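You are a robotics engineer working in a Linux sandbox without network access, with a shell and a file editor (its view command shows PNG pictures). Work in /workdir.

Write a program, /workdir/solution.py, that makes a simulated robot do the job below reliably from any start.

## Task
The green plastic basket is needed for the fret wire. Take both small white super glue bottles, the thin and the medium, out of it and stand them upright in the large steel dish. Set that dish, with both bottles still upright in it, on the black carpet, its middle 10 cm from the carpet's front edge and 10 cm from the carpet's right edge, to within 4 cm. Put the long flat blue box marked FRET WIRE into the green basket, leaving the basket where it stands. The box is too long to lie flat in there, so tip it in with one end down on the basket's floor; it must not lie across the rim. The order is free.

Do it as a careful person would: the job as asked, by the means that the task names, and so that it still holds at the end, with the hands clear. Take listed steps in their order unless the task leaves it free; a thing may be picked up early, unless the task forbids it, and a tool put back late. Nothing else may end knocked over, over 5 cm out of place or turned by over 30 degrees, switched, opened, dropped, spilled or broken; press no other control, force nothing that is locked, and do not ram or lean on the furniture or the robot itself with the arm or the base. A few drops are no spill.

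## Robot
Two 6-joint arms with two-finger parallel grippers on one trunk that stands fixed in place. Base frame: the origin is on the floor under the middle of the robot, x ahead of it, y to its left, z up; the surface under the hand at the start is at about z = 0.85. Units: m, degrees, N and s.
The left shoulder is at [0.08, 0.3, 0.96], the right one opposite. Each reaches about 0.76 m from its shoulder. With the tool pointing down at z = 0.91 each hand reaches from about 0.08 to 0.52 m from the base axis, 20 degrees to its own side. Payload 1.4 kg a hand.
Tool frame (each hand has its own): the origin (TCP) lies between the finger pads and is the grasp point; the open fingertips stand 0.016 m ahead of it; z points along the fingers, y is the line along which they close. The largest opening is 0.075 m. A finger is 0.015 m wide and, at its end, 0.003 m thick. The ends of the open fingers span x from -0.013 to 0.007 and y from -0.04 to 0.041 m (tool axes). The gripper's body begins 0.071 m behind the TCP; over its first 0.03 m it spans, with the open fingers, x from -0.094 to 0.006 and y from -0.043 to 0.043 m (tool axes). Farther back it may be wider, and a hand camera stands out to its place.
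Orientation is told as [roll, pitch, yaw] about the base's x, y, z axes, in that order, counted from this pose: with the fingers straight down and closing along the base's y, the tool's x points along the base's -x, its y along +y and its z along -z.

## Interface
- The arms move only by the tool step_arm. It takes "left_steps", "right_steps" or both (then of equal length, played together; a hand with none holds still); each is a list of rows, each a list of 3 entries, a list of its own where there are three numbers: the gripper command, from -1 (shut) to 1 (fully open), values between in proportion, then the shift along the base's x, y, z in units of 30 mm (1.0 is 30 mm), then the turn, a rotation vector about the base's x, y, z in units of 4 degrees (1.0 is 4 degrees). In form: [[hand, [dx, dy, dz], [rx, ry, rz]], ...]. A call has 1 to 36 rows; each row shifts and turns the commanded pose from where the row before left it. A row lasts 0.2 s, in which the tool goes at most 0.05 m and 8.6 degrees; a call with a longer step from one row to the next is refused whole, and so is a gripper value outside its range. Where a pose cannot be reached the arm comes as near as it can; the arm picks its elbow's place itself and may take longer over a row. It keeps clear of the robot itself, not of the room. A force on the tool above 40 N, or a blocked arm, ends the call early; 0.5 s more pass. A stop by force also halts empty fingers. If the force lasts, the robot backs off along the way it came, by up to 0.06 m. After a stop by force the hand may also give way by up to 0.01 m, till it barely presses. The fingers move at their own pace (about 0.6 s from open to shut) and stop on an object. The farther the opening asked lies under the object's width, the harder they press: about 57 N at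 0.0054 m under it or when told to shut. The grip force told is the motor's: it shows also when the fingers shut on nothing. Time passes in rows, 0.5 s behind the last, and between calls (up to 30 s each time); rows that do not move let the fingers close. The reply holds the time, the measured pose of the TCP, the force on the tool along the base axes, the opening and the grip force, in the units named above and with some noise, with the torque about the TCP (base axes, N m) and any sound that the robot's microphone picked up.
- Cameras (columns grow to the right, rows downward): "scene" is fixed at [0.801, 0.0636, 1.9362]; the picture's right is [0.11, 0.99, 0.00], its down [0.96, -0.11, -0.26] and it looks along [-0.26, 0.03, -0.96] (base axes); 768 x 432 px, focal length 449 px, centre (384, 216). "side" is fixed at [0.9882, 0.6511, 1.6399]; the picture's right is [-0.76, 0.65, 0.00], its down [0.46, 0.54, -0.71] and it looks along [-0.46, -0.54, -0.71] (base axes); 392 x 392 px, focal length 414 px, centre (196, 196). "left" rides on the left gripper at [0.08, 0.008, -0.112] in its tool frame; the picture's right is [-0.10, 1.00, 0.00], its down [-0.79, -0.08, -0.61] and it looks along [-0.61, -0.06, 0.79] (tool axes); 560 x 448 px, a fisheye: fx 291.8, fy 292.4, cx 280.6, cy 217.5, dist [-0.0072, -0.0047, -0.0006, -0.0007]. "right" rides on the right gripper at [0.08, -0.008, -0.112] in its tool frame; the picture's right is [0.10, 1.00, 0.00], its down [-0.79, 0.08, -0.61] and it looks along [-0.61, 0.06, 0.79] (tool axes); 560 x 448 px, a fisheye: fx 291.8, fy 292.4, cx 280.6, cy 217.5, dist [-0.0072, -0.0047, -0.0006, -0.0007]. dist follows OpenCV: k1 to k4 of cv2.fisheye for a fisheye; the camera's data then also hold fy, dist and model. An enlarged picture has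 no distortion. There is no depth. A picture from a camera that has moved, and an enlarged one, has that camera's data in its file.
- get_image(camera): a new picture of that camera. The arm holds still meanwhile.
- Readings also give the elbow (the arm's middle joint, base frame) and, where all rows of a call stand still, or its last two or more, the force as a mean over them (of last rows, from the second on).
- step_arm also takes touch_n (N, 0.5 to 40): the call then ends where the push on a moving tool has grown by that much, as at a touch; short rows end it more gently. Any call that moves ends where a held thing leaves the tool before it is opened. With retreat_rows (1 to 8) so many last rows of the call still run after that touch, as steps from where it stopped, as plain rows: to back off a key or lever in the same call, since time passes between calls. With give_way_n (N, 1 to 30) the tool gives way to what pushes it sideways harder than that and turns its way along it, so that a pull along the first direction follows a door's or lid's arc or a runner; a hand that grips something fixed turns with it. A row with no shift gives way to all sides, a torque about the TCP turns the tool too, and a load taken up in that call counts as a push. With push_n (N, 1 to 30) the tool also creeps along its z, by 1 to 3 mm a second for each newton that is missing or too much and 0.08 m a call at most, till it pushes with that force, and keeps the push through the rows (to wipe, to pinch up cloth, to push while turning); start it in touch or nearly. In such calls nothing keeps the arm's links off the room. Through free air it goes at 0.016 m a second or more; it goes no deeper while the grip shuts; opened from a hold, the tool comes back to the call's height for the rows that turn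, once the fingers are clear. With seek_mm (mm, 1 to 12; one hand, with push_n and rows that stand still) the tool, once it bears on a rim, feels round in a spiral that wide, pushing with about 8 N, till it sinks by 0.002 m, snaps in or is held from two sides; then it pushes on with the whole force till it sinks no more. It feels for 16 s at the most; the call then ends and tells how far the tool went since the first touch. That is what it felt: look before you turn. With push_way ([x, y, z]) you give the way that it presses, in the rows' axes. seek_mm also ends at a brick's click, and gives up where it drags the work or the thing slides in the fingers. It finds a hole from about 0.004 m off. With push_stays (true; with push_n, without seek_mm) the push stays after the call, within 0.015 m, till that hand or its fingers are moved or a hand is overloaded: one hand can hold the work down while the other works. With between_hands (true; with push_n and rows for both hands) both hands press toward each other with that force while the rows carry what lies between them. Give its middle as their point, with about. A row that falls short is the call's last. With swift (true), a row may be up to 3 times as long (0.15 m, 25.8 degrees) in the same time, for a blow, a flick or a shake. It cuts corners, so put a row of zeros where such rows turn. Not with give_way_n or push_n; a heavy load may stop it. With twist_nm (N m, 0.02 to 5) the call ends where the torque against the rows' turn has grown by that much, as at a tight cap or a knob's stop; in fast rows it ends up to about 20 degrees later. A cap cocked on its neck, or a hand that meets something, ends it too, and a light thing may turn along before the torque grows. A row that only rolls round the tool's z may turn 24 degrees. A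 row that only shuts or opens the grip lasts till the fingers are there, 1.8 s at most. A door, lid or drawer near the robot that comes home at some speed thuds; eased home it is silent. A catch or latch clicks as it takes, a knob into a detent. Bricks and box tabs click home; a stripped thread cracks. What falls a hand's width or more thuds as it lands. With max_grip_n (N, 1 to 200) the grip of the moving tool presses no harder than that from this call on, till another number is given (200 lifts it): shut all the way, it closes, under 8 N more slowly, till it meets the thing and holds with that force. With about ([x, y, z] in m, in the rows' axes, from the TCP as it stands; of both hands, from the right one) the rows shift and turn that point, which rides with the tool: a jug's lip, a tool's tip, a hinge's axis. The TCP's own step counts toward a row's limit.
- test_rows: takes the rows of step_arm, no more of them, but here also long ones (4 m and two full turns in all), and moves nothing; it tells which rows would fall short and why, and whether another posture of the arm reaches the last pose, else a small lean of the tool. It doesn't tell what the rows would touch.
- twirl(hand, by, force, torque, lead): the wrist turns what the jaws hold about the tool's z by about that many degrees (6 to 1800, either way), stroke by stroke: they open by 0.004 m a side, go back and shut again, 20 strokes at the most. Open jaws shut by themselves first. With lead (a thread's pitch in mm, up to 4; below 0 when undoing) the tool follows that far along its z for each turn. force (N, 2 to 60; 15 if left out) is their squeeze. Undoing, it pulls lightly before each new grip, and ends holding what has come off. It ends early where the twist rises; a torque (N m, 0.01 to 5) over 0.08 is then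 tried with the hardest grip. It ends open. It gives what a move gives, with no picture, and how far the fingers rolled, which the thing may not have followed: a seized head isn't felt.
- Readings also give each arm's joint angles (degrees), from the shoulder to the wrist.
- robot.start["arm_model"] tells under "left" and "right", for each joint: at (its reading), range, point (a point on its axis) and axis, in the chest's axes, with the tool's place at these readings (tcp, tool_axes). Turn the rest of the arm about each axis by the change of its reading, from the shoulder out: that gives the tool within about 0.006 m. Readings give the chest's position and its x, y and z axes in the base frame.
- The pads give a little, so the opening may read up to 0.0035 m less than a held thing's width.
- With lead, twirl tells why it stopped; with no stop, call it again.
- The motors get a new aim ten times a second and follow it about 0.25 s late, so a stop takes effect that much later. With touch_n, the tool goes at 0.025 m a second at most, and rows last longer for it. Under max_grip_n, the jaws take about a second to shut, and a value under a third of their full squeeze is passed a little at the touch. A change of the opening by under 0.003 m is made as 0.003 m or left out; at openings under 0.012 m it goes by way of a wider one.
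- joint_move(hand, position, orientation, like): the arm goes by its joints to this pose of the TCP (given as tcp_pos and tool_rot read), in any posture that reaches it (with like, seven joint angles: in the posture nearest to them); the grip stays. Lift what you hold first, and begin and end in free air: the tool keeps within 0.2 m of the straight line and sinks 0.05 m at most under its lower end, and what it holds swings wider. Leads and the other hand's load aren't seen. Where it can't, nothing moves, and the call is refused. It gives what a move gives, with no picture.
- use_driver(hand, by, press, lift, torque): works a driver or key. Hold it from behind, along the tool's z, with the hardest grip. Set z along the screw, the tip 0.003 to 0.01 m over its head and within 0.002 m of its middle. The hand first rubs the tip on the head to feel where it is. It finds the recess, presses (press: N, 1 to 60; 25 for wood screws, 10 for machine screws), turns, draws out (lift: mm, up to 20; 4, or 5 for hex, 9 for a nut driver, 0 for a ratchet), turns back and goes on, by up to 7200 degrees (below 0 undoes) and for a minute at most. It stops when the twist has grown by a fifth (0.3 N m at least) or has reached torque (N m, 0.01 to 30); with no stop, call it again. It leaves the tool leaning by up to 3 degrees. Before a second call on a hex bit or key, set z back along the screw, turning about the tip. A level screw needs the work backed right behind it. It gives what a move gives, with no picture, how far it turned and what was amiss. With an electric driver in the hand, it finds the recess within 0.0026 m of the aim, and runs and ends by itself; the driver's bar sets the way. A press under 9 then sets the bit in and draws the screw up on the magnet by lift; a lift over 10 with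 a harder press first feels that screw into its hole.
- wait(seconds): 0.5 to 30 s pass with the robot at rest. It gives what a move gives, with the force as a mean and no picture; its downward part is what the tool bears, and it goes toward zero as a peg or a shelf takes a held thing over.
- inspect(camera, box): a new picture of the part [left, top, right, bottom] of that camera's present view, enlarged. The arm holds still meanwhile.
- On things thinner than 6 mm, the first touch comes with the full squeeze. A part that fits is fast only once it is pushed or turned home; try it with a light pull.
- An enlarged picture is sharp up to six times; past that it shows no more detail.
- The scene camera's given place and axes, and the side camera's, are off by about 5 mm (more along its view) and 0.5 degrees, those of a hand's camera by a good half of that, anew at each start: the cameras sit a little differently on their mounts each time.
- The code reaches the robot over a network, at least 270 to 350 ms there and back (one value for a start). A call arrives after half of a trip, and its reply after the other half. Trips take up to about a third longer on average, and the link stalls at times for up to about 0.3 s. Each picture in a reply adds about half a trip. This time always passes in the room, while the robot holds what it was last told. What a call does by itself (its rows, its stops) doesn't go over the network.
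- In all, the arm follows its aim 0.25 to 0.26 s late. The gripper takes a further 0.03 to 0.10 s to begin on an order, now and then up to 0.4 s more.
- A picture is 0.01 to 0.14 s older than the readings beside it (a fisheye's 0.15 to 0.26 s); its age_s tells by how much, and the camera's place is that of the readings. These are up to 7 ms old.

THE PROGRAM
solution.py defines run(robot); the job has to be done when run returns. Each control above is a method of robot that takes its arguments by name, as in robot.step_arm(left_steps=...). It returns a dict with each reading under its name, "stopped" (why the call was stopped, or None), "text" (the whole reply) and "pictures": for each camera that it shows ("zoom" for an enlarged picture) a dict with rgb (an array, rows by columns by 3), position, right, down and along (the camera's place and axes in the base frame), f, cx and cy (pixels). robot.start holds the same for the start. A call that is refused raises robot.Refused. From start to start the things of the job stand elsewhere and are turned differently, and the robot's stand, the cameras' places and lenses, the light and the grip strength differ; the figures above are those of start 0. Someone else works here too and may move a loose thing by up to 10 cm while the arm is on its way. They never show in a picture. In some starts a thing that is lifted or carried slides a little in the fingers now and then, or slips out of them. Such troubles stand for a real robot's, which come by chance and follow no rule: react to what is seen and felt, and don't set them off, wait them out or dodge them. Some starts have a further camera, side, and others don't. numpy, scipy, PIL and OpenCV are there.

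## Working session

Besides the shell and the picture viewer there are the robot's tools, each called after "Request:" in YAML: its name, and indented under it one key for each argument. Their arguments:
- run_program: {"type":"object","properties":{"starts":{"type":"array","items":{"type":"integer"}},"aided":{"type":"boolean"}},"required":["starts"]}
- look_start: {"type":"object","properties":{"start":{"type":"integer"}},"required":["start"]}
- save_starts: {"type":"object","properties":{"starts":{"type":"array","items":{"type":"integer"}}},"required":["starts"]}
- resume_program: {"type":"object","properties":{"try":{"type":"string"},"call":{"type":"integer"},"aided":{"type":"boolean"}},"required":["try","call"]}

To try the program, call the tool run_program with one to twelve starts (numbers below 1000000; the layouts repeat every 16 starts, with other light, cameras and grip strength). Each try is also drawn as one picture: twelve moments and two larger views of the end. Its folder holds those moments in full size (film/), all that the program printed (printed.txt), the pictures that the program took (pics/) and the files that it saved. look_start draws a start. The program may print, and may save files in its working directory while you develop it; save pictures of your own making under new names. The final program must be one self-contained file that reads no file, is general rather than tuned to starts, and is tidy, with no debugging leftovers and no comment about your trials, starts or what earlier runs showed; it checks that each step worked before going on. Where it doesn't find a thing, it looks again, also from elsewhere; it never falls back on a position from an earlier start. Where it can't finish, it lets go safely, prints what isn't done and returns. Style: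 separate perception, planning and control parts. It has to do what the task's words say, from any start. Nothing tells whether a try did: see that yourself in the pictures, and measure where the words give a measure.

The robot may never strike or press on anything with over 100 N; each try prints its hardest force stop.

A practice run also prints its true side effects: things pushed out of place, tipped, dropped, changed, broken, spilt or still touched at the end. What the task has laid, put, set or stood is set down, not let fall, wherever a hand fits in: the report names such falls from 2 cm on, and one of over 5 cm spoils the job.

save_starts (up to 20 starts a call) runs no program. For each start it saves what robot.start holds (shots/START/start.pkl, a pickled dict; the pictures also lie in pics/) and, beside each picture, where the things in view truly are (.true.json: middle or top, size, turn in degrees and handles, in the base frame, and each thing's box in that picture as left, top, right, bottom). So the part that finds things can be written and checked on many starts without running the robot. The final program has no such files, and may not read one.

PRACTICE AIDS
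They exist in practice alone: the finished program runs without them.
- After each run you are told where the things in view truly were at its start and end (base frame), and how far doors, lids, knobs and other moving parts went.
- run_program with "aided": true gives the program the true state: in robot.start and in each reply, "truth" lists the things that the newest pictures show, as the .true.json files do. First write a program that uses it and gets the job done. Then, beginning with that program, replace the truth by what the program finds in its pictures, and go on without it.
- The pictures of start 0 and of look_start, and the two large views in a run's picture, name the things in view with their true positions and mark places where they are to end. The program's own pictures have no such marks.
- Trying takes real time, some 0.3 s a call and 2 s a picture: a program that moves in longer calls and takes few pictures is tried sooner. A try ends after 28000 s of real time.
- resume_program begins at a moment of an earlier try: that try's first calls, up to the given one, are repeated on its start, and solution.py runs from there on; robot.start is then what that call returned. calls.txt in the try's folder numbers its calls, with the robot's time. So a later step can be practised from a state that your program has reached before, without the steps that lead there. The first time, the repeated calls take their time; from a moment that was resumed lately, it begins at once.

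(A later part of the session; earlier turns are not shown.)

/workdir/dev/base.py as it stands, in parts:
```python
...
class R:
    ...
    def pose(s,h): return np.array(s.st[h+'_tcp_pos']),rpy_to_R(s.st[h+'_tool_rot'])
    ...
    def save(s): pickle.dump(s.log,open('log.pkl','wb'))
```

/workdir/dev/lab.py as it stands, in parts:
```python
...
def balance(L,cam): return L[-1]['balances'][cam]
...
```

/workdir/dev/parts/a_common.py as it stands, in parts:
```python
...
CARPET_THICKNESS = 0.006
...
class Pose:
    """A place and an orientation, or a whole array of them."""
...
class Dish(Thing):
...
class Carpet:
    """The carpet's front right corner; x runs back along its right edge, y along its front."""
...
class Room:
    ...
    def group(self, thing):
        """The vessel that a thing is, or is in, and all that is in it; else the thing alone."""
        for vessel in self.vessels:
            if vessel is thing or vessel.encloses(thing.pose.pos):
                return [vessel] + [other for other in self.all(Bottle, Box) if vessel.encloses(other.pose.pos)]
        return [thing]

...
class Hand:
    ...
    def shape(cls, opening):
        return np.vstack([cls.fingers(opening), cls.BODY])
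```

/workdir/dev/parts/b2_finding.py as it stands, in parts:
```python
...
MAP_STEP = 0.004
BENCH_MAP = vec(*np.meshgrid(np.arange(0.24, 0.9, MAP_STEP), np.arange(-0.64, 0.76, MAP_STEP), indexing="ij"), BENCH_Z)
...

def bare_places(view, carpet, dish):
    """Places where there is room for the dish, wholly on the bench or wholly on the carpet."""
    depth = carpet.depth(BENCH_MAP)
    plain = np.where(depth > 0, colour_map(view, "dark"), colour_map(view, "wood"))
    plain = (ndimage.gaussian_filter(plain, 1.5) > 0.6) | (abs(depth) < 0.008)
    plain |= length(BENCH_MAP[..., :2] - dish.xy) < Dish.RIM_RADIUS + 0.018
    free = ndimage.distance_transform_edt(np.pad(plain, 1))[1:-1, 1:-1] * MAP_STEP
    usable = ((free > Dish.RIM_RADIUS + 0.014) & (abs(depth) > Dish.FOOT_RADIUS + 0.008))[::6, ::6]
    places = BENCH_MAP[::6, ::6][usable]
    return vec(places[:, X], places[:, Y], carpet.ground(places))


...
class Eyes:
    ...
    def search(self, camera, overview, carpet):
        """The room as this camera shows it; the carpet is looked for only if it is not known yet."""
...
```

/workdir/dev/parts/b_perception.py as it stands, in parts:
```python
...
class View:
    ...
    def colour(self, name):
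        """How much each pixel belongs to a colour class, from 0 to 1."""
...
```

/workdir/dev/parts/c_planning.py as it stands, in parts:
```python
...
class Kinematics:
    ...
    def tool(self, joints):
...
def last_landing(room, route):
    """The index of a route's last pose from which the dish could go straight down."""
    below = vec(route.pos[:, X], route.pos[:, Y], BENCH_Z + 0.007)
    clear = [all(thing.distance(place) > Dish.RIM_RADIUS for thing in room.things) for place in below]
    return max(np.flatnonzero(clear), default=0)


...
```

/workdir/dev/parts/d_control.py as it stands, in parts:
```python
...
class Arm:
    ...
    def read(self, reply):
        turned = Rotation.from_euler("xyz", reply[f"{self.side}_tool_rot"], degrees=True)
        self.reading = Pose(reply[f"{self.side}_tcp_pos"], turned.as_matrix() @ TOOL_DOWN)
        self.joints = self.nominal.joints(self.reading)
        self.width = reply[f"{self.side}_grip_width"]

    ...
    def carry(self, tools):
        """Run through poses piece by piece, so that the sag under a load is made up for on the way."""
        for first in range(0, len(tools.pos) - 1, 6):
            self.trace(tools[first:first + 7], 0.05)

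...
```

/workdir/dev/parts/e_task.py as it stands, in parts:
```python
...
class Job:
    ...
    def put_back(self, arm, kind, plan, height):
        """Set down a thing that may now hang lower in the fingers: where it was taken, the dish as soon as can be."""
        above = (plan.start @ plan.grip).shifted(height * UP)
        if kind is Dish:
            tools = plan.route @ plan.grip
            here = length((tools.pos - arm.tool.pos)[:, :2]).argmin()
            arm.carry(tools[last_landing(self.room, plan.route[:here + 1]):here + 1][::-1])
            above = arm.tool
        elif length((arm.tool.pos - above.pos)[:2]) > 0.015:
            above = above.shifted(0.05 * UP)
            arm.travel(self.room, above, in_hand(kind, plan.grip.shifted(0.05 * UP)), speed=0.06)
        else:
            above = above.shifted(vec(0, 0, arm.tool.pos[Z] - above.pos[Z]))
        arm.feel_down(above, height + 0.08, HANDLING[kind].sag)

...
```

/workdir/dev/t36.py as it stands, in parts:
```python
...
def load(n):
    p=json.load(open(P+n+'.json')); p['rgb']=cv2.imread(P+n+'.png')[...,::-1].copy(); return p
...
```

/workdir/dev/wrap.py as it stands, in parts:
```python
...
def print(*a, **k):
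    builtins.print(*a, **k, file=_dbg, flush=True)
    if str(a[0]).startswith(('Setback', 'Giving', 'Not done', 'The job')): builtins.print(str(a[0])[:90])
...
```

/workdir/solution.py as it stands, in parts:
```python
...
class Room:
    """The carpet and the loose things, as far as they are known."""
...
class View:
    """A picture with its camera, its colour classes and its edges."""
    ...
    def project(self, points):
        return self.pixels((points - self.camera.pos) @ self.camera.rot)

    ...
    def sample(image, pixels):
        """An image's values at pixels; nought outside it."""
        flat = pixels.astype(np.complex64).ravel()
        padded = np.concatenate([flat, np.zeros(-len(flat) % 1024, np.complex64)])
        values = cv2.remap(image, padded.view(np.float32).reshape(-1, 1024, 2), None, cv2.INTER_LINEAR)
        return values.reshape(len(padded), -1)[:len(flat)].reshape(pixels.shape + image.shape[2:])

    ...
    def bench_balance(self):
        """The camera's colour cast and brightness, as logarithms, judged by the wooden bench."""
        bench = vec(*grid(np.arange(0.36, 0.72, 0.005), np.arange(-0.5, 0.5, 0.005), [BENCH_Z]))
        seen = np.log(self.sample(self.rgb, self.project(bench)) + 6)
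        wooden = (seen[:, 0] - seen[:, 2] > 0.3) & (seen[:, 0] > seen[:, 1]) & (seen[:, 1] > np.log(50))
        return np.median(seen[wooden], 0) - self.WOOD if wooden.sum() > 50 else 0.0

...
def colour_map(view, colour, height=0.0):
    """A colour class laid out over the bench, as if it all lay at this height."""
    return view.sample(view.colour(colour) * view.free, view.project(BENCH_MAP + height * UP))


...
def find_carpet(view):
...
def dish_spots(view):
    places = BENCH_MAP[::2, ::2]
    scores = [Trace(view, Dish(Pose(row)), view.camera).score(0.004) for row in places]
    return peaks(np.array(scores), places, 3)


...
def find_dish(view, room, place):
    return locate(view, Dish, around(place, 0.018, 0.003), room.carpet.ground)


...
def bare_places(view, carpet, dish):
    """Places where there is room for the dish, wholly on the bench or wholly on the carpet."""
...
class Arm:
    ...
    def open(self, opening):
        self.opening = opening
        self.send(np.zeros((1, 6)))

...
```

```bash
cd /workdir && sed -n 1,175p dev/parts/b_perception.py && sed -n 500,520p dev/parts/c_planning.py && grep -n "class Carpet" -A45 dev/parts/a_common.py; nproc; ls -d shots/* | wc -l; cat runs/051_start290/pics/020_scene.json | head -c 900
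```

```text
# ======================================================================================
# Perception: finding the things by fitting their outlines to the pictures
# ======================================================================================

def soft(value, width):
    """A soft step from 0 to 1 round value = 0."""
    return 0.5 + 0.5 * np.tanh(value / width)


class View:
    """A picture with its camera, its colour classes and its edges."""

    WOOD = np.log([154.0, 125.0, 87.0])

    def __init__(self, picture, balance=0.0):
        self.picture, self.balance = picture, balance
        self.camera = Pose(picture["position"], np.column_stack([picture[k] for k in ("right", "down", "along")]))
        self.rgb = cv2.GaussianBlur(picture["rgb"].astype(np.float32), (0, 0), 0.8)
        self.free = np.ones(self.rgb.shape[:2], np.float32)
        self.fields = {}

    def pixels(self, points):
        """Pixels, as complex numbers, of points given in the camera's frame."""
        across, depth = points[..., X] + 1j * points[..., Y], points[..., Z]
        if "dist" in self.picture:
            angle = np.arctan2(abs(across), depth)
            flat = across / (abs(across) + 1e-9) * angle * np.polyval([*self.picture["dist"][::-1], 1], angle**2)
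        else:
            flat = across / np.maximum(depth, 1e-3)
        f, cx, cy = (self.picture[k] for k in ("f", "cx", "cy"))
        return flat.real * f + cx - 0.5 + 1j * (flat.imag * self.picture.get("fy", f) + cy - 0.5)

    def project(self, points):
        return self.pixels((points - self.camera.pos) @ self.camera.rot)

    def scale(self, point):
        """Pixels to the metre at a point."""
        return self.picture["f"] / length(point - self.camera.pos)

    @staticmethod
    def sample(image, pixels):
        """An image's values at pixels; nought outside it."""
        flat = pixels.astype(np.complex64).ravel()
        padded = np.concatenate([flat, np.zeros(-len(flat) % 1024, np.complex64)])
        values = cv2.remap(image, padded.view(np.float32).reshape(-1, 1024, 2), None, cv2.INTER_LINEAR)
        return values.reshape(len(padded), -1)[:len(flat)].reshape(pixels.shape + image.shape[2:])

    def hide(self, points, margin):
        """Leave out the part of the picture that the hull of these points covers."""
        pixels = self.project(points)
        hull = cv2.convexHull(np.column_stack([pixels.real, pixels.imag]).clip(-3000, 3000).astype(np.int32))
        cv2.fillConvexPoly(self.free, hull, 0)
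        cv2.polylines(self.free, [hull], True, 0, 2 * margin)

    def bench_balance(self):
        """The camera's colour cast and brightness, as logarithms, judged by the wooden bench."""
        bench = vec(*grid(np.arange(0.36, 0.72, 0.005), np.arange(-0.5, 0.5, 0.005), [BENCH_Z]))
        seen = np.log(self.sample(self.rgb, self.project(bench)) + 6)
        wooden = (seen[:, 0] - seen[:, 2] > 0.3) & (seen[:, 0] > seen[:, 1]) & (seen[:, 1] > np.log(50))
        return np.median(seen[wooden], 0) - self.WOOD if wooden.sum() > 50 else 0.0

    def colour(self, name):
        """How much each pixel belongs to a colour class, from 0 to 1."""
        red, green, blue = np.moveaxis(np.log(self.rgb + 6) - np.float32(self.balance), -1, 0)
        brightness = green - self.WOOD[1]
        greenness = soft(np.minimum(green - red - 0.12, green - blue - 0.1), 0.08)
        woodness = soft(np.minimum(red - blue - 0.27, 2 * (red - green)), 0.08)
        classes = {
            "green": lambda: greenness,
            "blue": lambda: soft(np.minimum(blue - red - 0.22, 2 * (blue - green) - 0.1), 0.1),
            "wood": lambda: woodness,
            "not wood": lambda: 1 - woodness,
            "dark": lambda: (1 - woodness) * (1 - greenness) * soft(-0.55 - brightness, 0.2),
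            "pale": lambda: (1 - woodness) * soft(red - green + 0.2, 0.08) * soft(brightness + 0.75, 0.2),
        }
        return classes[name]().astype(np.float32)

    @staticmethod
    def gradient(image):
        return (cv2.Sobel(image, cv2.CV_32F, 1, 0) + 1j * cv2.Sobel(image, cv2.CV_32F, 0, 1)) / 8

    def edges(self):
        """Thin edges whose size tells how clear they are and whose phase is twice their normal's angle."""
        doubled = (self.gradient(2 * np.sqrt(self.rgb + 10)) ** 2).mean(-1)
        strength = np.sqrt(abs(doubled)).astype(np.float32)
        rows, columns = np.indices(strength.shape)
        here, step = columns + 1j * rows, np.exp(0.5j * np.angle(doubled))
        crest = strength >= np.maximum(self.sample(strength, here + step), self.sample(strength, here - step))
        faint = 0.1 + 2 * np.median(strength)
        return crest * doubled / (strength**2 + faint**2) * np.maximum(abs(step.real), abs(step.imag))

    def evidence(self, cue, pixels, normals, blur):
        """How well an outline with these outward normals is borne out: 1 at best, 0 by chance."""
        blur = 2 ** (np.round(2 * np.log2(max(blur, 1.0))) / 2)
        if cue not in self.fields:
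            field = self.edges() if cue == "edge" else -self.gradient(self.colour(cue))
            self.fields[cue] = np.dstack([field.real, field.imag]).astype(np.float32) * self.free[..., None]
        if (cue, blur) not in self.fields:
            width = blur if cue == "edge" else np.hypot(blur, 0.9)
            self.fields[cue, blur] = cv2.GaussianBlur(self.fields[cue], (0, 0), blur) * np.float32(2.5 * width)
        field = self.sample(self.fields[cue, blur], pixels)
        phase = normals**2 if cue == "edge" else normals
        return field[..., 0] * phase.real + field[..., 1] * phase.imag


class Frustum:
    """A convex body between two level rings, each given by its height, half sizes and corner radius."""

    def __init__(self, low, high, spacing):
        half_x, half_y, corner = high[1:]
        arc = np.linspace(0, 1, max(int(np.pi / 2 * corner / spacing), 3) + 1)
        angle, sign_x, sign_y = [], [], []
        for quarter, (a, b) in enumerate(((1, 1), (-1, 1), (-1, -1), (1, -1))):
            count = int(2 * ((half_y if quarter % 2 else half_x) - corner) / spacing)
            slide = np.linspace(1, -1, count + 2)[1:-1]
            angle += [(quarter + arc) * np.pi / 2, np.full(count, (quarter + 1) * np.pi / 2)]
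            sign_x += [np.full(len(arc), a), a * (np.ones(count) if quarter % 2 else slide)]
            sign_y += [np.full(len(arc), b), b * (slide if quarter % 2 else np.ones(count))]
        angle, sign_x, sign_y = map(np.concatenate, (angle, sign_x, sign_y))
        self.low, self.high = (vec(sign_x * (x - r) + r * np.cos(angle), sign_y * (y - r) + r * np.sin(angle), z)
                               for z, x, y, r in (low, high))
        spans = length(np.roll(self.high, -1, 0) - np.roll(self.high, 1, 0)) / 2
        self.along = vec(-np.sin(angle), np.cos(angle)) * spans[:, None]
        self.normal = np.cross(self.along, self.high - self.low)
        self.rungs = (np.arange(max(int((high[0] - low[0]) / spacing), 1)) + 0.5)[:, None]

    @classmethod
    def round(cls, low_z, low_radius, high_z, high_radius, spacing):
        return cls((low_z,) + (low_radius,) * 3, (high_z,) + (high_radius,) * 3, spacing)

    def facing(self, eye):
        return eye @ self.normal.T > (self.low * self.normal).sum(-1)

    def rim(self, eye, upper):
        """Points, strokes, sense (0 inside the silhouette) and visibility of one ring."""
        points, sign = (self.high, 1.0) if upper else (self.low, -1.0)
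        facing, over = self.facing(eye), sign * (eye[..., Z, None] - points[:, Z]) > 0
        shape = facing.shape + (3,)
        return (np.broadcast_to(points, shape), np.broadcast_to(self.along, shape),
                sign * (over * 1.0 - facing), over | facing)

    def flanks(self, eye):
        """The same for the two lines where the side turns away from the eye."""
        facing = self.facing(eye) * 1.0
        change = facing - np.roll(facing, -1, -1)
        parts = []
        for sign in (1.0, -1.0):
            index = (sign * change).argmax(-1)
            low, step = self.low[index, None], (self.high - self.low)[index, None] / len(self.rungs)
            points = low + self.rungs * step
            seen = np.broadcast_to(change.any(-1)[..., None], points.shape[:-1])
            parts.append((points, np.broadcast_to(step, points.shape), sign * seen, seen))
        return parts

    def outline(self, eye):
        return [self.rim(eye, True), self.rim(eye, False), *self.flanks(eye)]


class Looks:
    """What a kind of thing looks like: its bodies, its colour and how telling that colour is."""

    def __init__(self, colour, colour_weight, *bodies):
        self.colour, self.colour_weight, self.bodies = colour, colour_weight, bodies

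    def parts(self, eye):
        return [part for body in self.bodies for part in body.outline(eye)]

    def outline(self, eye):
        """Points, strokes, sense and visibility of all the parts together."""
        return [np.concatenate(arrays, axis) for arrays, axis in zip(zip(*self.parts(eye)), (-2, -2, -1, -1))]


class DishLooks(Looks):
    """The outer wall mirrors the bench, so only the rim bounds the colour; the floor's edge shows, too."""

        index = promise.argmax()
        promise[length(places - places[index]) < 0.045] = -np.inf
        staged = Dish(Pose(places[index]))
        final = plan_dish_to_goal(arms, later.plus(staged), staged, tries=4)
        bonus = np.array([comfort[index] + final.merit]) if final else None
        plans.append(final and plan_dish(arms, room, dish, places[[index]], bonus, caution))
    return best_of(plans)


# ---- the box -------------------------------------------------------------------------

def box_grip(along, facing, lean):
    """A pinch across the box, whose -x end is the one that will go down."""
    rot = turn(Z, facing) @ turn(Y, -lean) @ TOOL_DOWN
    tips = np.array([[Hand.FRONT_EDGE, 0, Hand.TIP], [Hand.back_edge(0.0), 0, Hand.TIP]])
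    return Pose(vec(along, 0, 0.002 - (rot[..., Z, :] @ tips.T).min(-1)), rot)


def box_approach(tool):
    return tool.backed(0.085), tool.backed(0.04)

248:class Carpet:
249-    """The carpet's front right corner; x runs back along its right edge, y along its front."""
250-
251-    pose: Pose
252-
253-    @property
254-    def goal(self):
255-        return self.pose.place(vec([GOAL_FROM_EDGES], GOAL_FROM_EDGES))[0]
256-
257-    def depth(self, points):
258-        """How far points lie inside the carpet's edges; negative beside it."""
259-        local = (points - self.pose.pos) @ self.pose.rot
260-        return -both(-local[..., X], -local[..., Y])
261-
262-    def ground(self, points):
263-        """Height of the bench or the carpet under points."""
264-        return BENCH_Z + CARPET_THICKNESS * (self.depth(points) > 0)
265-
266-
267-@dataclass
268-class Room:
269-    """The carpet and the loose things, as far as they are known."""
270-
271-    carpet: Carpet
272-    things: list
273-
274-    def all(self, *kinds):
275-        return [thing for thing in self.things if isinstance(thing, kinds)]
276-
277-    def one(self, kind):
278-        return next(iter(self.all(kind)), None)
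279-
280-    def without(self, *things):
281-        return Room(self.carpet, [thing for thing in self.things if thing not in things])
282-
283-    def plus(self, *things):
284-        return Room(self.carpet, self.things + list(things))
285-
286-    @property
287-    def complete(self):
288-        return [len(self.all(kind)) for kind in (Basket, Dish, Box, Bottle)] == [1, 1, 1, 2]
289-
290-    @property
291-    def vessels(self):
292-        return self.all(Basket, Dish)
293-
2
18
{"position": [0.3133, -0.0536, 1.8886], "right": [0.4018, -0.9157, 0.0], "down": [-0.8956, -0.393, -0.2084], "along": [0.1909, 0.0837, -0.978], "f": 481.2, "cx": 384.0, "cy": 216.0, "age_s": 0.032}
```

```bash
cd /workdir && cat > dev/w1.py <<'EOF'
import sys, json, glob, importlib.util
import numpy as np, cv2
from PIL import Image
spec=importlib.util.spec_from_file_location('S','/workdir/solution.py'); S=importlib.util.module_from_spec(spec); sys.modules['S']=S; spec.loader.exec_module(S)
def pic(p):
    d=json.load(open(p+'.json')); d['rgb']=np.array(Image.open(p+'.png').convert('RGB')); return d
def view(folder, name):
    bal=S.View(pic(folder+'/000_scene')).bench_balance()
    return S.View(pic(folder+'/'+name),bal)
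if __name__=='__main__':
    v=view('runs/051_start290/pics','020_scene')
    carpet=S.find_carpet(v).thing; print(carpet.pose.pos, carpet.pose.yaw)
    dish=S.find_dish(v,S.Room(carpet,[]),S.dish_spots(v)[0]).thing; print(dish.xy)
    bare=S.bare_places(v,carpet,dish); print(len(bare), bare[np.argsort(bare[:,0])][:8])
    rgb=v.sample(v.rgb,v.project(S.BENCH_MAP)).clip(0,255).astype(np.uint8)
    wood=(S.colour_map(v,'wood')*255).astype(np.uint8)
    a=rgb.copy()
    for p in bare: cv2.circle(a,(int((p[1]+.64)/.004),int((p[0]-.24)/.004)),1,(255,0,0),-1)
    im=np.vstack([a[::-1,::-1],np.dstack([wood]*3)[::-1,::-1]])
    Image.fromarray(cv2.resize(im,None,fx=3,fy=3)).save('/tmp/bare.png')
EOF
python dev/w1.py
```

```text
[0.62641458 0.03196989 0.856     ] -0.003483028808764664
[ 0.5699485  -0.19178181]
331 [[ 0.336 -0.136  0.85 ]
 [ 0.36  -0.16   0.85 ]
 [ 0.36  -0.136  0.85 ]
 [ 0.36  -0.112  0.85 ]
 [ 0.36  -0.088  0.85 ]
 [ 0.36  -0.064  0.85 ]
 [ 0.36  -0.04   0.85 ]
 [ 0.36  -0.016  0.85 ]]
```

View /tmp/bare.png

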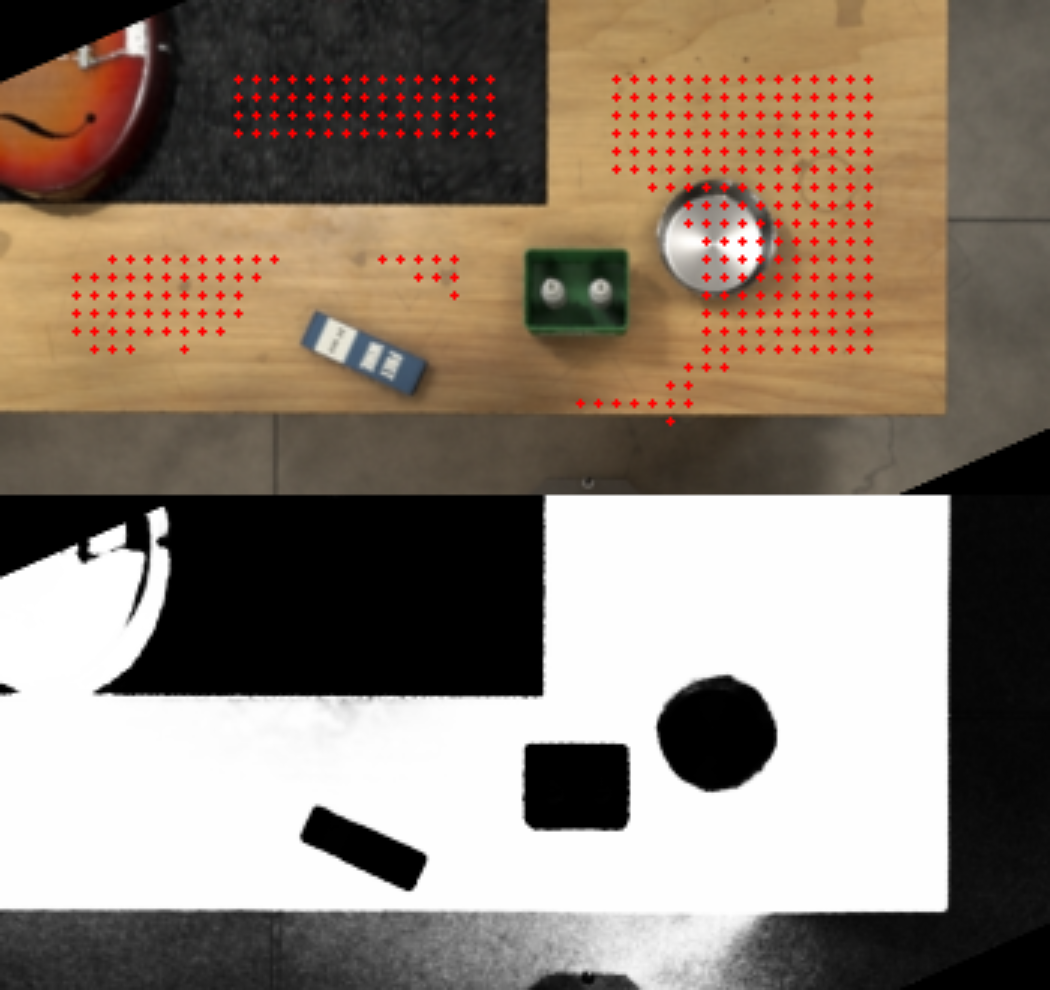

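```bash
cd /workdir && cat > dev/w2.py <<'EOF'
import sys; sys.path.insert(0,'dev')
from w1 import *
import os, pickle, re
out=[]
seen=set()
for folder in sorted(glob.glob('runs/*_start*/pics'), reverse=True):
    n=int(re.search(r'start(\d+)',folder).group(1))
    sc=sorted(glob.glob(folder+'/*_scene.png'))
    if n in seen or len(sc)<2 or not os.path.exists(folder+'/000_scene.json'): continue
    name=os.path.basename(sc[1])[:-4]
    if not 3<=int(name[:3])<=12: continue
    seen.add(n)
    v=view(folder,name)
    f=S.find_carpet(v)
    if f.quality<.6: continue
    carpet=f.thing
    d=S.find_dish(v,S.Room(carpet,[]),S.dish_spots(v)[0])
    out.append((n,folder,name,np.array(carpet.pose.pos),np.array(carpet.pose.rot),np.array(d.thing.pose.pos),d.quality))
    pickle.dump(out,open('/tmp/scenes.pkl','wb'))
print(len(out))
EOF
time timeout 560 python dev/w2.py; python -c "
import pickle; print(len(pickle.load(open('/tmp/scenes.pkl','rb'))))"
```

```text
143
143
real	1m11.634s
user	1m13.006s
sys	0m0.869s
```

```bash
cd /workdir && cat > dev/w3.py <<'EOF'
import sys; sys.path.insert(0,'dev')
from w1 import *
import pickle
from scipy import ndimage
rows=[]
for n,folder,name,cp,cr,dp,q in pickle.load(open('/tmp/scenes.pkl','rb')):
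    v=view(folder,name); carpet=S.Carpet(S.Pose(cp,cr)); dish=S.Dish(S.Pose(dp))
    front=(0.35 if cp[0]>0.605 else 0.30)
    bare=S.bare_places(v,carpet,dish)
    wood=S.colour_map(v,'wood')
    br=v.sample((np.log(v.rgb[...,1]+6)-np.float32(v.balance[1])-v.WOOD[1]).astype(np.float32),v.project(S.BENCH_MAP))
    X,Y=S.BENCH_MAP[...,0],S.BENCH_MAP[...,1]
    floor=(X<front-0.02)&(wood>.6)
    bench=(X>front+0.02)&(X<cp[0]-.02)&(wood>.6)&(Y>-.3)
    rows.append((n,cp[0],cp[1],np.degrees(carpet.pose.yaw),len(bare),bare[:,0].min()-front,floor.sum(),np.percentile(br[floor],98) if floor.sum()>30 else np.nan,*np.percentile(br[bench],[0.5,2,10])))
R=np.array(rows); np.set_printoptions(precision=3,suppress=True,linewidth=200)
print('n cx cy yaw count minx-front floorwood floor98 bench.5 2 10')
print(R[np.argsort(R[:,5])][:12])
print(R[np.argsort(-np.nan_to_num(R[:,7],nan=-9))][:12])
print(np.nanpercentile(R,[0,5,50,95,100],axis=0))
EOF
python dev/w3.py
```

```text
n cx cy yaw count minx-front floorwood floor98 bench.5 2 10
[[ 290.       0.627    0.032   -0.172  332.      -0.014 1360.      -0.536   -0.7     -0.443   -0.258]
 [ 223.       0.642    0.077    0.319  284.       0.034  526.      -0.655   -0.824   -0.536   -0.258]
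 [ 238.       0.631    0.09    -0.402  268.       0.034  538.      -0.76    -0.587   -0.477   -0.263]
 [ 241.       0.626    0.079   -0.074  286.       0.034  805.      -0.626   -0.728   -0.507   -0.265]
 [ 247.       0.578   -0.129   -0.005  418.       0.036  562.      -0.612   -0.764   -0.555   -0.25 ]
 [ 245.       0.573    0.137    0.272  393.       0.036 1665.      -0.521   -1.454   -1.064   -0.376]
 [ 263.       0.579   -0.114   -0.421  391.       0.036 1260.      -0.539   -0.82    -0.587   -0.248]
 [ 229.       0.572    0.131   -0.049  388.       0.036 1649.      -0.33    -1.516   -1.08    -0.34 ]
 [ 119.       0.569   -0.116   -0.704  362.       0.036  424.      -0.858   -1.057   -0.792   -0.322]
 [  23.       0.57    -0.113   -0.034  370.       0.036 1198.      -0.543   -0.992   -0.686   -0.312]
 [ 287.       0.627    0.087   -0.09   245.       0.058  640.      -0.522   -0.764   -0.516   -0.311]
 [ 221.       0.611   -0.059    0.256  388.       0.058  670.      -0.28    -0.813   -0.634   -0.287]]
[[ 298.       0.561    0.085    0.256  319.       0.06   185.      -0.041   -0.547   -0.465   -0.321]
 [ 221.       0.611   -0.059    0.256  388.       0.058  670.      -0.28    -0.813   -0.634   -0.287]
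 [ 229.       0.572    0.131   -0.049  388.       0.036 1649.      -0.33    -1.516   -1.08    -0.34 ]
 [ 245.       0.573    0.137    0.272  393.       0.036 1665.      -0.521   -1.454   -1.064   -0.376]
 [ 287.       0.627    0.087   -0.09   245.       0.058  640.      -0.522   -0.764   -0.516   -0.311]
 [ 290.       0.627    0.032   -0.172  332.      -0.014 1360.      -0.536   -0.7     -0.443   -0.258]
 [ 263.       0.579   -0.114   -0.421  391.       0.036 1260.      -0.539   -0.82    -0.587   -0.248]
 [  23.       0.57    -0.113   -0.034  370.       0.036 1198.      -0.543   -0.992   -0.686   -0.312]
 [ 297.       0.574    0.08     0.406  263.       0.084   54.      -0.603   -1.102   -0.668   -0.397]
 [ 247.       0.578   -0.129   -0.005  418.       0.036  562.      -0.612   -0.764   -0.555   -0.25 ]
 [ 242.       0.633    0.039    0.074  232.       0.082  141.      -0.618   -0.707   -0.479   -0.338]
 [ 222.       0.635    0.086    0.248  262.       0.082  477.      -0.618   -0.751   -0.472   -0.274]]
[[   0.       0.561   -0.129   -0.704  158.      -0.014    0.      -1.416   -1.819   -1.08    -0.445]
 [  13.2      0.572   -0.109   -0.459  190.5      0.036    0.      -1.398   -1.337   -0.748   -0.406]
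 [ 228.       0.611    0.082    0.032  259.       0.084    0.      -0.655   -0.704   -0.521   -0.307]
 [ 291.9      0.64     0.141    0.466  369.6      0.108  632.2     -0.3     -0.494   -0.385   -0.216]
 [ 299.       0.646    0.153    0.667  437.       0.108 1665.      -0.041   -0.422   -0.347   -0.181]]
```

```bash
cd /workdir && cat > dev/w4.py <<'EOF'
import sys; sys.path.insert(0,'dev')
from w1 import *
import pickle
from scipy import ndimage
vec=S.vec
def edge(view,carpet,front):
    out,along=np.meshgrid(np.arange(0.06,0.45 if front else 0.7,S.MAP_STEP),np.arange(-0.3,0.6,0.01) if front else np.arange(-0.25,0.2,0.01),indexing='ij')
    loc=vec(-out,along,-S.CARPET_THICKNESS) if front else vec(along,-out,-S.CARPET_THICKNESS)
    pts=carpet.pose.pos+loc@carpet.pose.rot.T
    wood=view.sample(view.colour('wood')*view.rgb[...,1],view.project(pts)).mean(1)
    drop=-ndimage.gaussian_filter1d(wood,1.5,order=1)
    i=drop.argmax(); rest=np.where(abs(np.arange(len(drop))-i)>8,drop,0).max()
    beyond=view.sample(view.colour('wood'),view.project(pts))[i+4:]
    return out[i,0],rest/drop[i],(beyond>.6).mean() if beyond.size else 0
rows=[]
for n,folder,name,cp,cr,dp,q in pickle.load(open('/tmp/scenes.pkl','rb')):
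    v=view(folder,name); carpet=S.Carpet(S.Pose(cp,cr))
    e=edge(v,carpet,False)
    rows.append((n,cp[0],cp[1],*edge(v,carpet,True),*e,cp[1]-e[0]))
R=np.array(rows); np.set_printoptions(precision=3,suppress=True,linewidth=200)
print('n cx cy front ratio woodbeyond right ratio woodbeyond righty')
print(np.nanpercentile(R,[0,2,10,50,90,98,100],axis=0))
print(R[np.argsort(-R[:,4])][:6]); print(R[np.argsort(-R[:,8])][:6]);print(R[np.argsort(-R[:,7])][:6])
EOF
python dev/w4.py
```

```text
n cx cy front ratio woodbeyond right ratio woodbeyond righty
[[  0.      0.561  -0.129   0.276   0.055   0.      0.144   0.052   0.     -0.661]
 [  4.84    0.569  -0.117   0.276   0.063   0.      0.305   0.055   0.     -0.65 ]
 [ 24.2     0.574  -0.068   0.28    0.16    0.      0.528   0.107   0.     -0.601]
 [228.      0.611   0.082   0.28    0.234   0.001   0.536   0.159   0.     -0.452]
 [284.8     0.636   0.131   0.284   0.351   0.048   0.54    0.365   0.     -0.393]
 [296.16    0.642   0.144   0.284   0.42    0.231   0.544   0.938   0.048  -0.294]
 [299.      0.646   0.153   0.284   0.463   0.397   0.548   0.974   0.352  -0.111]]
[[291.      0.573   0.031   0.28    0.463   0.051   0.532   0.841   0.     -0.501]
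 [245.      0.573   0.137   0.28    0.452   0.397   0.536   0.083   0.     -0.399]
 [  3.      0.581   0.029   0.284   0.437   0.011   0.548   0.145   0.     -0.519]
 [292.      0.575   0.153   0.28    0.417   0.022   0.536   0.131   0.     -0.383]
 [224.      0.628   0.09    0.284   0.415   0.013   0.54    0.15    0.     -0.45 ]
 [116.      0.573   0.147   0.28    0.402   0.013   0.536   0.122   0.     -0.389]]
[[243.      0.58    0.033   0.28    0.361   0.002   0.144   0.974   0.352  -0.111]
 [  5.      0.579   0.12    0.28    0.215   0.001   0.292   0.969   0.12   -0.172]
 [283.      0.575   0.087   0.284   0.339   0.009   0.376   0.857   0.064  -0.289]
 [299.      0.582   0.077   0.28    0.344   0.001   0.372   0.952   0.044  -0.295]
 [226.      0.624   0.033   0.28    0.327   0.02    0.396   0.369   0.009  -0.363]
 [107.      0.583   0.078   0.28    0.313   0.019   0.376   0.374   0.007  -0.298]]
[[243.      0.58    0.033   0.28    0.361   0.002   0.144   0.974   0.352  -0.111]
 [  5.      0.579   0.12    0.28    0.215   0.001   0.292   0.969   0.12   -0.172]
 [299.      0.582   0.077   0.28    0.344   0.001   0.372   0.952   0.044  -0.295]
 [285.      0.636  -0.076   0.28    0.244   0.001   0.536   0.935   0.     -0.612]
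 [283.      0.575   0.087   0.284   0.339   0.009   0.376   0.857   0.064  -0.289]
 [291.      0.573   0.031   0.28    0.463   0.051   0.532   0.841   0.     -0.501]]
```

```bash
cd /workdir && grep -n "def place" -A6 dev/parts/a_common.py && python - <<'EOF'
def sub(path, old, new):
    s=open(path).read(); assert s.count(old)==1,(path,old,s.count(old)); open(path,'w').write(s.replace(old,new))
sub('dev/parts/b2_finding.py','''def bare_places(view, carpet, dish):
''','''def before_bench(view, carpet):
    """The part of the map that lies beyond the bench's front edge, where a shaded floor may look like wood.

    That edge is the line, parallel to the carpet's, along which the lit wood ends most sharply.
    """
    ahead, along = np.meshgrid(np.arange(0.06, 0.45, MAP_STEP), np.arange(-0.3, 0.6, 0.01), indexing="ij")
    lines = carpet.pose.pos + vec(-ahead, along, -CARPET_THICKNESS) @ carpet.pose.rot.T
    wood = view.sample(view.colour("wood") * view.rgb[..., 1], view.project(lines)).mean(1)
    edge = ahead[ndimage.gaussian_filter1d(wood, 1.5, order=1).argmin(), 0]
    return (carpet.pose.pos - BENCH_MAP) @ carpet.pose.rot[:, X] > edge


def bare_places(view, carpet, dish):
''')
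sub('dev/parts/b2_finding.py','''    free = ndimage.distance_transform_edt''','''    plain &= ~before_bench(view, carpet)
    free = ndimage.distance_transform_edt''')
sub('dev/parts/e_task.py','''        """Set down a thing that may now hang lower in the fingers: where it was taken, the dish as soon as can be."""
''','''        """Set down a thing that may now hang lower in the fingers, where it was taken.

        The dish is set down as soon as can be, unless it is the setting down that has failed.
        """
''')
sub('dev/parts/e_task.py','''            arm.carry(tools[last_landing(self.room, plan.route[:here + 1]):here + 1][::-1])
''','''            sunk = arm.tool.pos[Z] < (plan.goal @ plan.grip).pos[Z] - 0.01
            landing = 0 if sunk else last_landing(self.room, plan.route[:here + 1])
            arm.carry(tools[landing:here + 1][::-1])
''')
EOF
sh dev/build.sh final && python dev/w3.py | tail -5 && python dev/w1.py
cat > dev/x_edge.py <<'EOF'

def before_bench(view, carpet):
    return np.zeros(BENCH_MAP.shape[:2], bool)
MOST_STEPS = 2
EOF
sh dev/build.sh x x_edge.py
```

```text
86:    def place(self, points):
87-        """Points given in this frame, told in the outer frame."""
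88-        return points @ np.swapaxes(self.rot, -1, -2) + self.pos[..., None, :]
89-
90-    def shifted(self, by):
91-        return Pose(self.pos + by, self.rot)
92-
2142 ../solution.py
[[   0.       0.561   -0.129   -0.704  157.       0.082    0.      -1.416   -1.819   -1.08    -0.445]
 [  13.2      0.572   -0.109   -0.459  190.1      0.082    0.      -1.398   -1.337   -0.748   -0.406]
 [ 228.       0.611    0.082    0.032  258.       0.106    0.      -0.655   -0.704   -0.521   -0.307]
 [ 291.9      0.64     0.141    0.466  358.8      0.108  632.2     -0.3     -0.494   -0.385   -0.216]
 [ 299.       0.646    0.153    0.667  433.       0.108 1665.      -0.041   -0.422   -0.347   -0.181]]
[0.62641458 0.03196989 0.856     ] -0.003483028808764664
[ 0.5699485  -0.19178181]
304 [[ 0.456 -0.4    0.85 ]
 [ 0.456 -0.376  0.85 ]
 [ 0.456 -0.352  0.85 ]
 [ 0.456 -0.328  0.85 ]
 [ 0.456 -0.304  0.85 ]
 [ 0.456 -0.28   0.85 ]
 [ 0.456 -0.256  0.85 ]
 [ 0.456 -0.232  0.85 ]]
2237 ../solution.py
```

Request:
run_program:
  starts: [290]
  aided: true

```text
start 290: the program ran to its end; ended at 278 s after 126 calls; force stops 0; side effects: none; picture: runs/052_start290/film.png
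truly, at the start (base frame, m): thin super glue bottle middle [0.502, 0.019, 0.883], turned -90.0 degrees; parts dish top [0.521, -0.212, 0.864], turned 84.0 degrees; medium super glue bottle middle [0.502, -0.041, 0.883], turned -90.0 degrees; steel parts dish middle [0.521, -0.212, 0.871], turned 84.0 degrees; black bench carpet top [0.79, 0.25, 0.856], turned -90.0 degrees; fret wire box middle [0.428, 0.27, 0.857], turned 156.0 degrees; used battery box middle [0.502, -0.011, 0.885], turned -90.0 degrees; glue nozzle cap middle [0.502, -0.041, 0.938], turned -90.0 degrees; glue nozzle cap middle [0.502, 0.019, 0.94], turned -90.0 degrees
truly, at the end (base frame, m): thin super glue bottle middle [0.502, 0.019, 0.883], turned -90.0 degrees; parts dish top [0.549, -0.216, 0.864], turned 86.0 degrees; medium super glue bottle middle [0.502, -0.041, 0.883], turned -90.0 degrees; steel parts dish middle [0.549, -0.216, 0.871], turned 86.0 degrees; black bench carpet top [0.79, 0.25, 0.856], turned -90.0 degrees; fret wire box middle [0.428, 0.27, 0.857], turned 156.0 degrees; used battery box middle [0.502, -0.011, 0.885], turned -90.0 degrees
Setback: the right hand feels no ground.
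Setback: the right hand feels no ground.
Not done: both bottles upright in the dish; the dish at its place on the carpet; the box t
```

```bash
cd /workdir && cut -c1-230 runs/052_start290/debug.txt | head -60; cut -c1-200 runs/052_start290/steps.txt | awk '{print}' | sed -n 15,60p | sed 's/thin.*stee/stee/; s/| fret.*//'
```

```text
SURVEY call 8 bas[ 0.5   -0.013] dis[ 0.518 -0.215] box[0.426 0.27 ] bot[0.5   0.017] bot[ 0.5   -0.043] goal [0.727 0.132]
   TRUE thin [0.502 0.019 0.883] y-90 t0 | medi [0.502 -0.041 0.883] y-90 t0 | stee [0.521 -0.212 0.871] y84 t0 | fret [0.428 0.27 0.857] y156 t0 | used [0.502 -0.011 0.885] y-90 t0
PLAN dish right merit -6.52 open 0.036 tilt 25 [  4.  14. 100.  42.  -5. -66.] -> [ 0.336 -0.136  0.85 ] t0 [ 32. -19. 131.  49. -16. -92.] top 0.872 cpu 27
   align dish ok [-2. -9. -2.] [-1.5  3.6  1.2] change 9.8 q 0.90 left 0.4
   align dish ok [ -2. -10.  -3.] [-1.1  3.4  1.5] change 1.2 q 0.91 left 0.6
   width 0.0046
   TRUE shut thin [0.502 0.019 0.883] y-90 t0 | medi [0.502 -0.041 0.883] y-90 t0 | stee [0.52 -0.212 0.872] y85 t2 | fret [0.428 0.27 0.857] y156 t0 | used [0.502 -0.011 0.885] y-90 t0
   TRUE above thin [0.502 0.019 0.883] y-90 t0 | medi [0.502 -0.041 0.883] y-90 t0 | stee [0.34 -0.134 0.889] y85 t3 | fret [0.428 0.27 0.857] y156 t0 | used [0.502 -0.011 0.885] y-90 t0
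   PUT BACK Setback('the right hand feels no ground') 0.0095
   TRUE above thin [0.502 0.019 0.883] y-90 t0 | medi [0.502 -0.041 0.883] y-90 t0 | stee [0.521 -0.212 0.894] y84 t2 | fret [0.428 0.27 0.857] y156 t0 | used [0.502 -0.011 0.885] y-90 t0
   borne at -0.0090
   TRUE down thin [0.502 0.019 0.883] y-90 t0 | medi [0.502 -0.041 0.883] y-90 t0 | stee [0.522 -0.212 0.874] y85 t4 | fret [0.428 0.27 0.857] y156 t0 | used [0.502 -0.011 0.885] y-90 t0
Setback: the right hand feels no ground.
   TRUE setback thin [0.502 0.019 0.883] y-90 t0 | medi [0.502 -0.041 0.883] y-90 t0 | stee [0.527 -0.21 0.871] y87 t0 | fret [0.428 0.27 0.857] y156 t0 | used [0.502 -0.011 0.885] y-90 t0
SURVEY call 67 bas[ 0.5   -0.013] dis[ 0.524 -0.214] box[0.426 0.27 ] bot[0.5   0.017] bot[ 0.5   -0.044] goal [0.727 0.132]
   TRUE thin [0.502 0.019 0.883] y-90 t0 | medi [0.502 -0.041 0.883] y-90 t0 | stee [0.527 -0.21 0.871] y87 t0 | fret [0.428 0.27 0.857] y156 t0 | used [0.502 -0.011 0.885] y-90 t0
PLAN dish right merit -6.53 open 0.036 tilt 25 [ -3.  25.  85.  48.  10. -31.] -> [ 0.336 -0.136  0.85 ] t0 [ 15. -15. 128.  42.   3. -48.] top 0.872 cpu 63
   align dish ok [-1. -6. -2.] [-1.   3.6  1.2] change 6.1 q 0.83 left 0.4
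   align dish ok [-0. -6. -2.] [-0.9  3.7  1.9] change 0.7 q 0.87 left 0.3
   width 0.005
   TRUE shut thin [0.502 0.019 0.883] y-90 t0 | medi [0.502 -0.041 0.883] y-90 t0 | stee [0.528 -0.212 0.872] y86 t2 | fret [0.428 0.27 0.857] y156 t0 | used [0.502 -0.011 0.885] y-90 t0
   TRUE above thin [0.502 0.019 0.883] y-90 t0 | medi [0.502 -0.041 0.883] y-90 t0 | stee [0.339 -0.133 0.884] y86 t2 | fret [0.428 0.27 0.857] y156 t0 | used [0.502 -0.011 0.885] y-90 t0
   PUT BACK Setback('the right hand feels no ground') 0.0097
   TRUE above thin [0.502 0.019 0.883] y-90 t0 | medi [0.502 -0.041 0.883] y-90 t0 | stee [0.539 -0.218 0.895] y78 t18 | fret [0.428 0.27 0.857] y156 t0 | used [0.502 -0.011 0.885] y-90 t0
   borne at -0.0098
   TRUE down thin [0.502 0.019 0.883] y-90 t0 | medi [0.502 -0.041 0.883] y-90 t0 | stee [0.544 -0.217 0.878] y86 t10 | fret [0.428 0.27 0.857] y156 t0 | used [0.502 -0.011 0.885] y-90 t0
Setback: the right hand feels no ground.
   TRUE setback thin [0.502 0.019 0.883] y-90 t0 | medi [0.502 -0.041 0.883] y-90 t0 | stee [0.549 -0.216 0.871] y86 t0 | fret [0.428 0.27 0.857] y156 t0 | used [0.502 -0.011 0.885] y-90 t0
SURVEY call 126 bas[ 0.5   -0.013] dis[ 0.545 -0.22 ] box[0.426 0.27 ] bot[0.5   0.017] bot[ 0.5   -0.043] goal [0.727 0.132]
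   TRUE thin [0.502 0.019 0.883] y-90 t0 | medi [0.502 -0.041 0.883] y-90 t0 | stee [0.549 -0.216 0.871] y86 t0 | fret [0.428 0.27 0.857] y156 t0 | used [0.502 -0.011 0.885] y-90 t0
Not done: both bottles upright in the dish; the dish at its place on the carpet; the box tipped into the basket.
21 r carry<carry_dish<move 5 t68 [ 0.419 -0.224  0.91 ] w0.0046 F [ 5. -1. -2.]  # stee [0.482 -0.201 0.894] y85 t2 
22 r carry<carry_dish<move 6 t70 [ 0.384 -0.206  0.911] w0.0046 F [ 4.  1. -3.]  # stee [0.447 -0.183 0.896] y85 t2 
23 r carry<carry_dish<move 6 t72 [ 0.348 -0.189  0.91 ] w0.0046 F [ 2. -2. -4.]  # stee [0.412 -0.168 0.896] y85 t3 
24 r carry<carry_dish<move 6 t74 [ 0.312 -0.171  0.912] w0.0046 F [ 4.  0. -2.]  # stee [0.377 -0.152 0.897] y85 t3 
25 r carry<carry_dish<move 6 t77 [ 0.275 -0.154  0.911] w0.0046 F [ 3.  1. -3.]  # stee [0.342 -0.136 0.897] y85 t3 
26 r settle<lower_onto<move 3 t78 [ 0.271 -0.154  0.899] w0.0046 F [-2. -2. -3.]  # stee [0.338 -0.136 0.883] y85 t2 
27 r settle<lower_onto<move 2 t79 [ 0.273 -0.152  0.903] w0.0046 F [ 4.  2. -1.]  # stee [0.34 -0.134 0.889] y85 t3 
28 r feel_down<lower_onto<move 4 t81 [ 0.272 -0.153  0.892] w0.0046 F [-0. -0. -2.]  # stee [0.339 -0.135 0.878] y85 t2 
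29 r feel_down<lower_onto<move 3 t82 [ 0.272 -0.153  0.888] w0.0046 F [-1. -0. -1.]  # stee [0.339 -0.135 0.873] y85 t2 
30 r feel_down<lower_onto<move 3 t84 [ 0.273 -0.152  0.886] w0.0046 F [-0.  0.  1.]  # stee [0.34 -0.134 0.871] y85 t2 
31 r feel_down<lower_onto<move 3 t85 [ 0.273 -0.152  0.885] w0.0046 F [-2. -0.  5.]  # stee [0.34 -0.134 0.871] y85 t3 
32 r feel_down<lower_onto<move 3 t87 [ 0.273 -0.153  0.883] w0.0046 F [-4. -1.  6.]  # stee [0.339 -0.134 0.871] y85 t4 
33 r feel_down<lower_onto<move 3 t88 [ 0.273 -0.154  0.881] w0.0048 F [-8. -3. 10.]  # stee [0.338 -0.134 0.87] y87 t5 
34 r feel_down<lower_onto<move 3 t90 [ 0.273 -0.155  0.879] w0.0050 F [-7. -5. 12.]  # stee [0.338 -0.134 0.87] y87 t6 
35 r feel_down<lower_onto<move 3 t91 [ 0.273 -0.155  0.877] w0.0053 F [-11.  -4.  14.]  # stee [0.338 -0.134 0.869] y88 t8 
36 r feel_down<lower_onto<move 3 t93 [ 0.274 -0.156  0.873] w0.0060 F [-11.  -6.  12.]  # stee [0.338 -0.133 0.869] y89 t12 | fre
37 r feel_down<lower_onto<move 3 t95 [ 0.274 -0.157  0.87 ] w0.0065 F [-12.  -6.  16.]  # stee [0.337 -0.133 0.868] y90 t14 | fre
38 r feel_down<lower_onto<move 3 t97 [ 0.273 -0.157  0.866] w0.0069 F [-13.  -6.  18.]  # stee [0.337 -0.133 0.868] y90 t15 | fre
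39 r feel_down<lower_onto<move 3 t99 [ 0.273 -0.157  0.862] w0.0083 F [-17.  -6.  18.]  # stee [0.337 -0.133 0.868] y90 t19 | fre
40 r feel_down<lower_onto<move 3 t101 [ 0.273 -0.156  0.859] w0.0095 F [-14.  -8.  18.]  # stee [0.336 -0.132 0.867] y90 t21 | fr
41 r holds<move<attempt 5 t103 [ 0.273 -0.156  0.859] w0.0095 F [-15.  -8.  19.]  # stee [0.336 -0.132 0.867] y90 t21 
42 r carry<put_back<move 10 t106 [ 0.31  -0.17   0.906] w0.0046 F [-4. -1. -5.]  # stee [0.375 -0.151 0.891] y84 t2 
43 r carry<put_back<move 6 t108 [ 0.347 -0.186  0.907] w0.0046 F [ 0.  1. -2.]  # stee [0.411 -0.165 0.893] y84 t2 
44 r carry<put_back<move 6 t110 [ 0.383 -0.202  0.907] w0.0046 F [-6. -0. -4.]  # stee [0.446 -0.179 0.893] y84 t2 
45 r carry<put_back<move 6 t112 [ 0.422 -0.218  0.909] w0.0046 F [-5.  1. -5.]  # stee [0.485 -0.194 0.895] y84 t3 
46 r carry<put_back<move 6 t114 [ 0.458 -0.236  0.908] w0.0046 F [-5. -0. -4.]  # stee [0.521 -0.212 0.894] y84 t2 
47 r feel_down<put_back<move 4 t116 [ 0.458 -0.237  0.901] w0.0046 F [-0.  0.  0.]  # stee [0.521 -0.212 0.887] y84 t2 
48 r feel_down<put_back<move 3 t117 [ 0.458 -0.237  0.897] w0.0046 F [ 1.  1. -0.]  # stee [0.521 -0.212 0.882] y84 t2 
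49 r feel_down<put_back<move 3 t118 [ 0.457 -0.236  0.893] w0.0046 F [ 0.  0. -0.]  # stee [0.52 -0.212 0.879] y84 t2 
50 r feel_down<put_back<move 3 t120 [ 0.458 -0.236  0.89 ] w0.0046 F [-0. -0. -1.]  # stee [0.52 -0.212 0.875] y84 t2 
51 r feel_down<put_back<move 3 t121 [ 0.459 -0.237  0.887] w0.0046 F [1. 0. 0.]  # stee [0.521 -0.212 0.873] y84 t2 
52 r feel_down<put_back<move 3 t123 [ 0.459 -0.237  0.886] w0.0046 F [ 1. -0.  2.]  # stee [0.521 -0.212 0.873] y84 t2 
53 r feel_down<put_back<move 3 t124 [ 0.458 -0.236  0.885] w0.0046 F [1. 0. 6.]  # stee [0.521 -0.212 0.873] y84 t3 
54 r feel_down<put_back<move 3 t126 [ 0.459 -0.236  0.885] w0.0046 F [-1. -0.  7.]  # stee [0.521 -0.212 0.873] y85 t3 
55 r feel_down<put_back<move 3 t127 [ 0.459 -0.236  0.884] w0.0046 F [-3. -2.  9.]  # stee [0.521 -0.212 0.874] y85 t4 
56 r feel_down<put_back<move 3 t129 [ 0.459 -0.236  0.884] w0.0046 F [-4. -1. 10.]  # stee [0.522 -0.212 0.874] y85 t4 
57 r feel_down<put_back<move 3 t130 [ 0.459 -0.236  0.884] w0.0046 F [-5. -2. 13.]  # stee [0.522 -0.212 0.874] y85 t4 
58 r feel_down<put_back<move 3 t132 [ 0.459 -0.235  0.885] w0.0046 F [-1.  0.  5.]  # stee [0.522 -0.212 0.874] y85 t4 
59 r open<let_go<move 1 t133 [ 0.466 -0.235  0.888] w0.0149 F [-2. -1.  1.]  # stee [0.524 -0.211 0.871] y85 t0 
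60 r open<let_go<move 1 t134 [ 0.473 -0.234  0.892] w0.0358 F [-3. -1.  1.]  # stee [0.524 -0.211 0.871] y85 t0 
61 r let_go<move<attempt 11 t137 [ 0.456 -0.23   0.976] w0.0358 F [ 1. -0. -3.]  # stee [0.527 -0.21 0.871] y87 t0 
62 r lift<withdraw<attempt 10 t140 [ 0.464 -0.227  1.054] w0.0358 F [-3. -1. -3.]  # stee [0.527 -0.21 0.871] y87 t0 
63 r travel<park<viewpoints 20 t145 [ 0.125 -0.652  0.985] w0.0358 F [1. 1. 1.]  # stee [0.527 -0.21 0.871] y87 t0 
68 r open<take<move 1 t179 [ 0.124 -0.651  0.983] w0.0358 F [1. 0. 1.]  # stee [0.527 -0.21 0.871] y87 t0 
69 r travel<take<move 24 t185 [ 0.461 -0.283  0.973] w0.0358 F [-1. -1. -0.]  # stee [0.527 -0.21 0.871] y87 t0 
71 r settle<take<move 5 t188 [ 0.476 -0.271  0.934] w0.0358 F [-0. -1.  2.]  # stee [0.527 -0.21 0.871] y87 t0 
```

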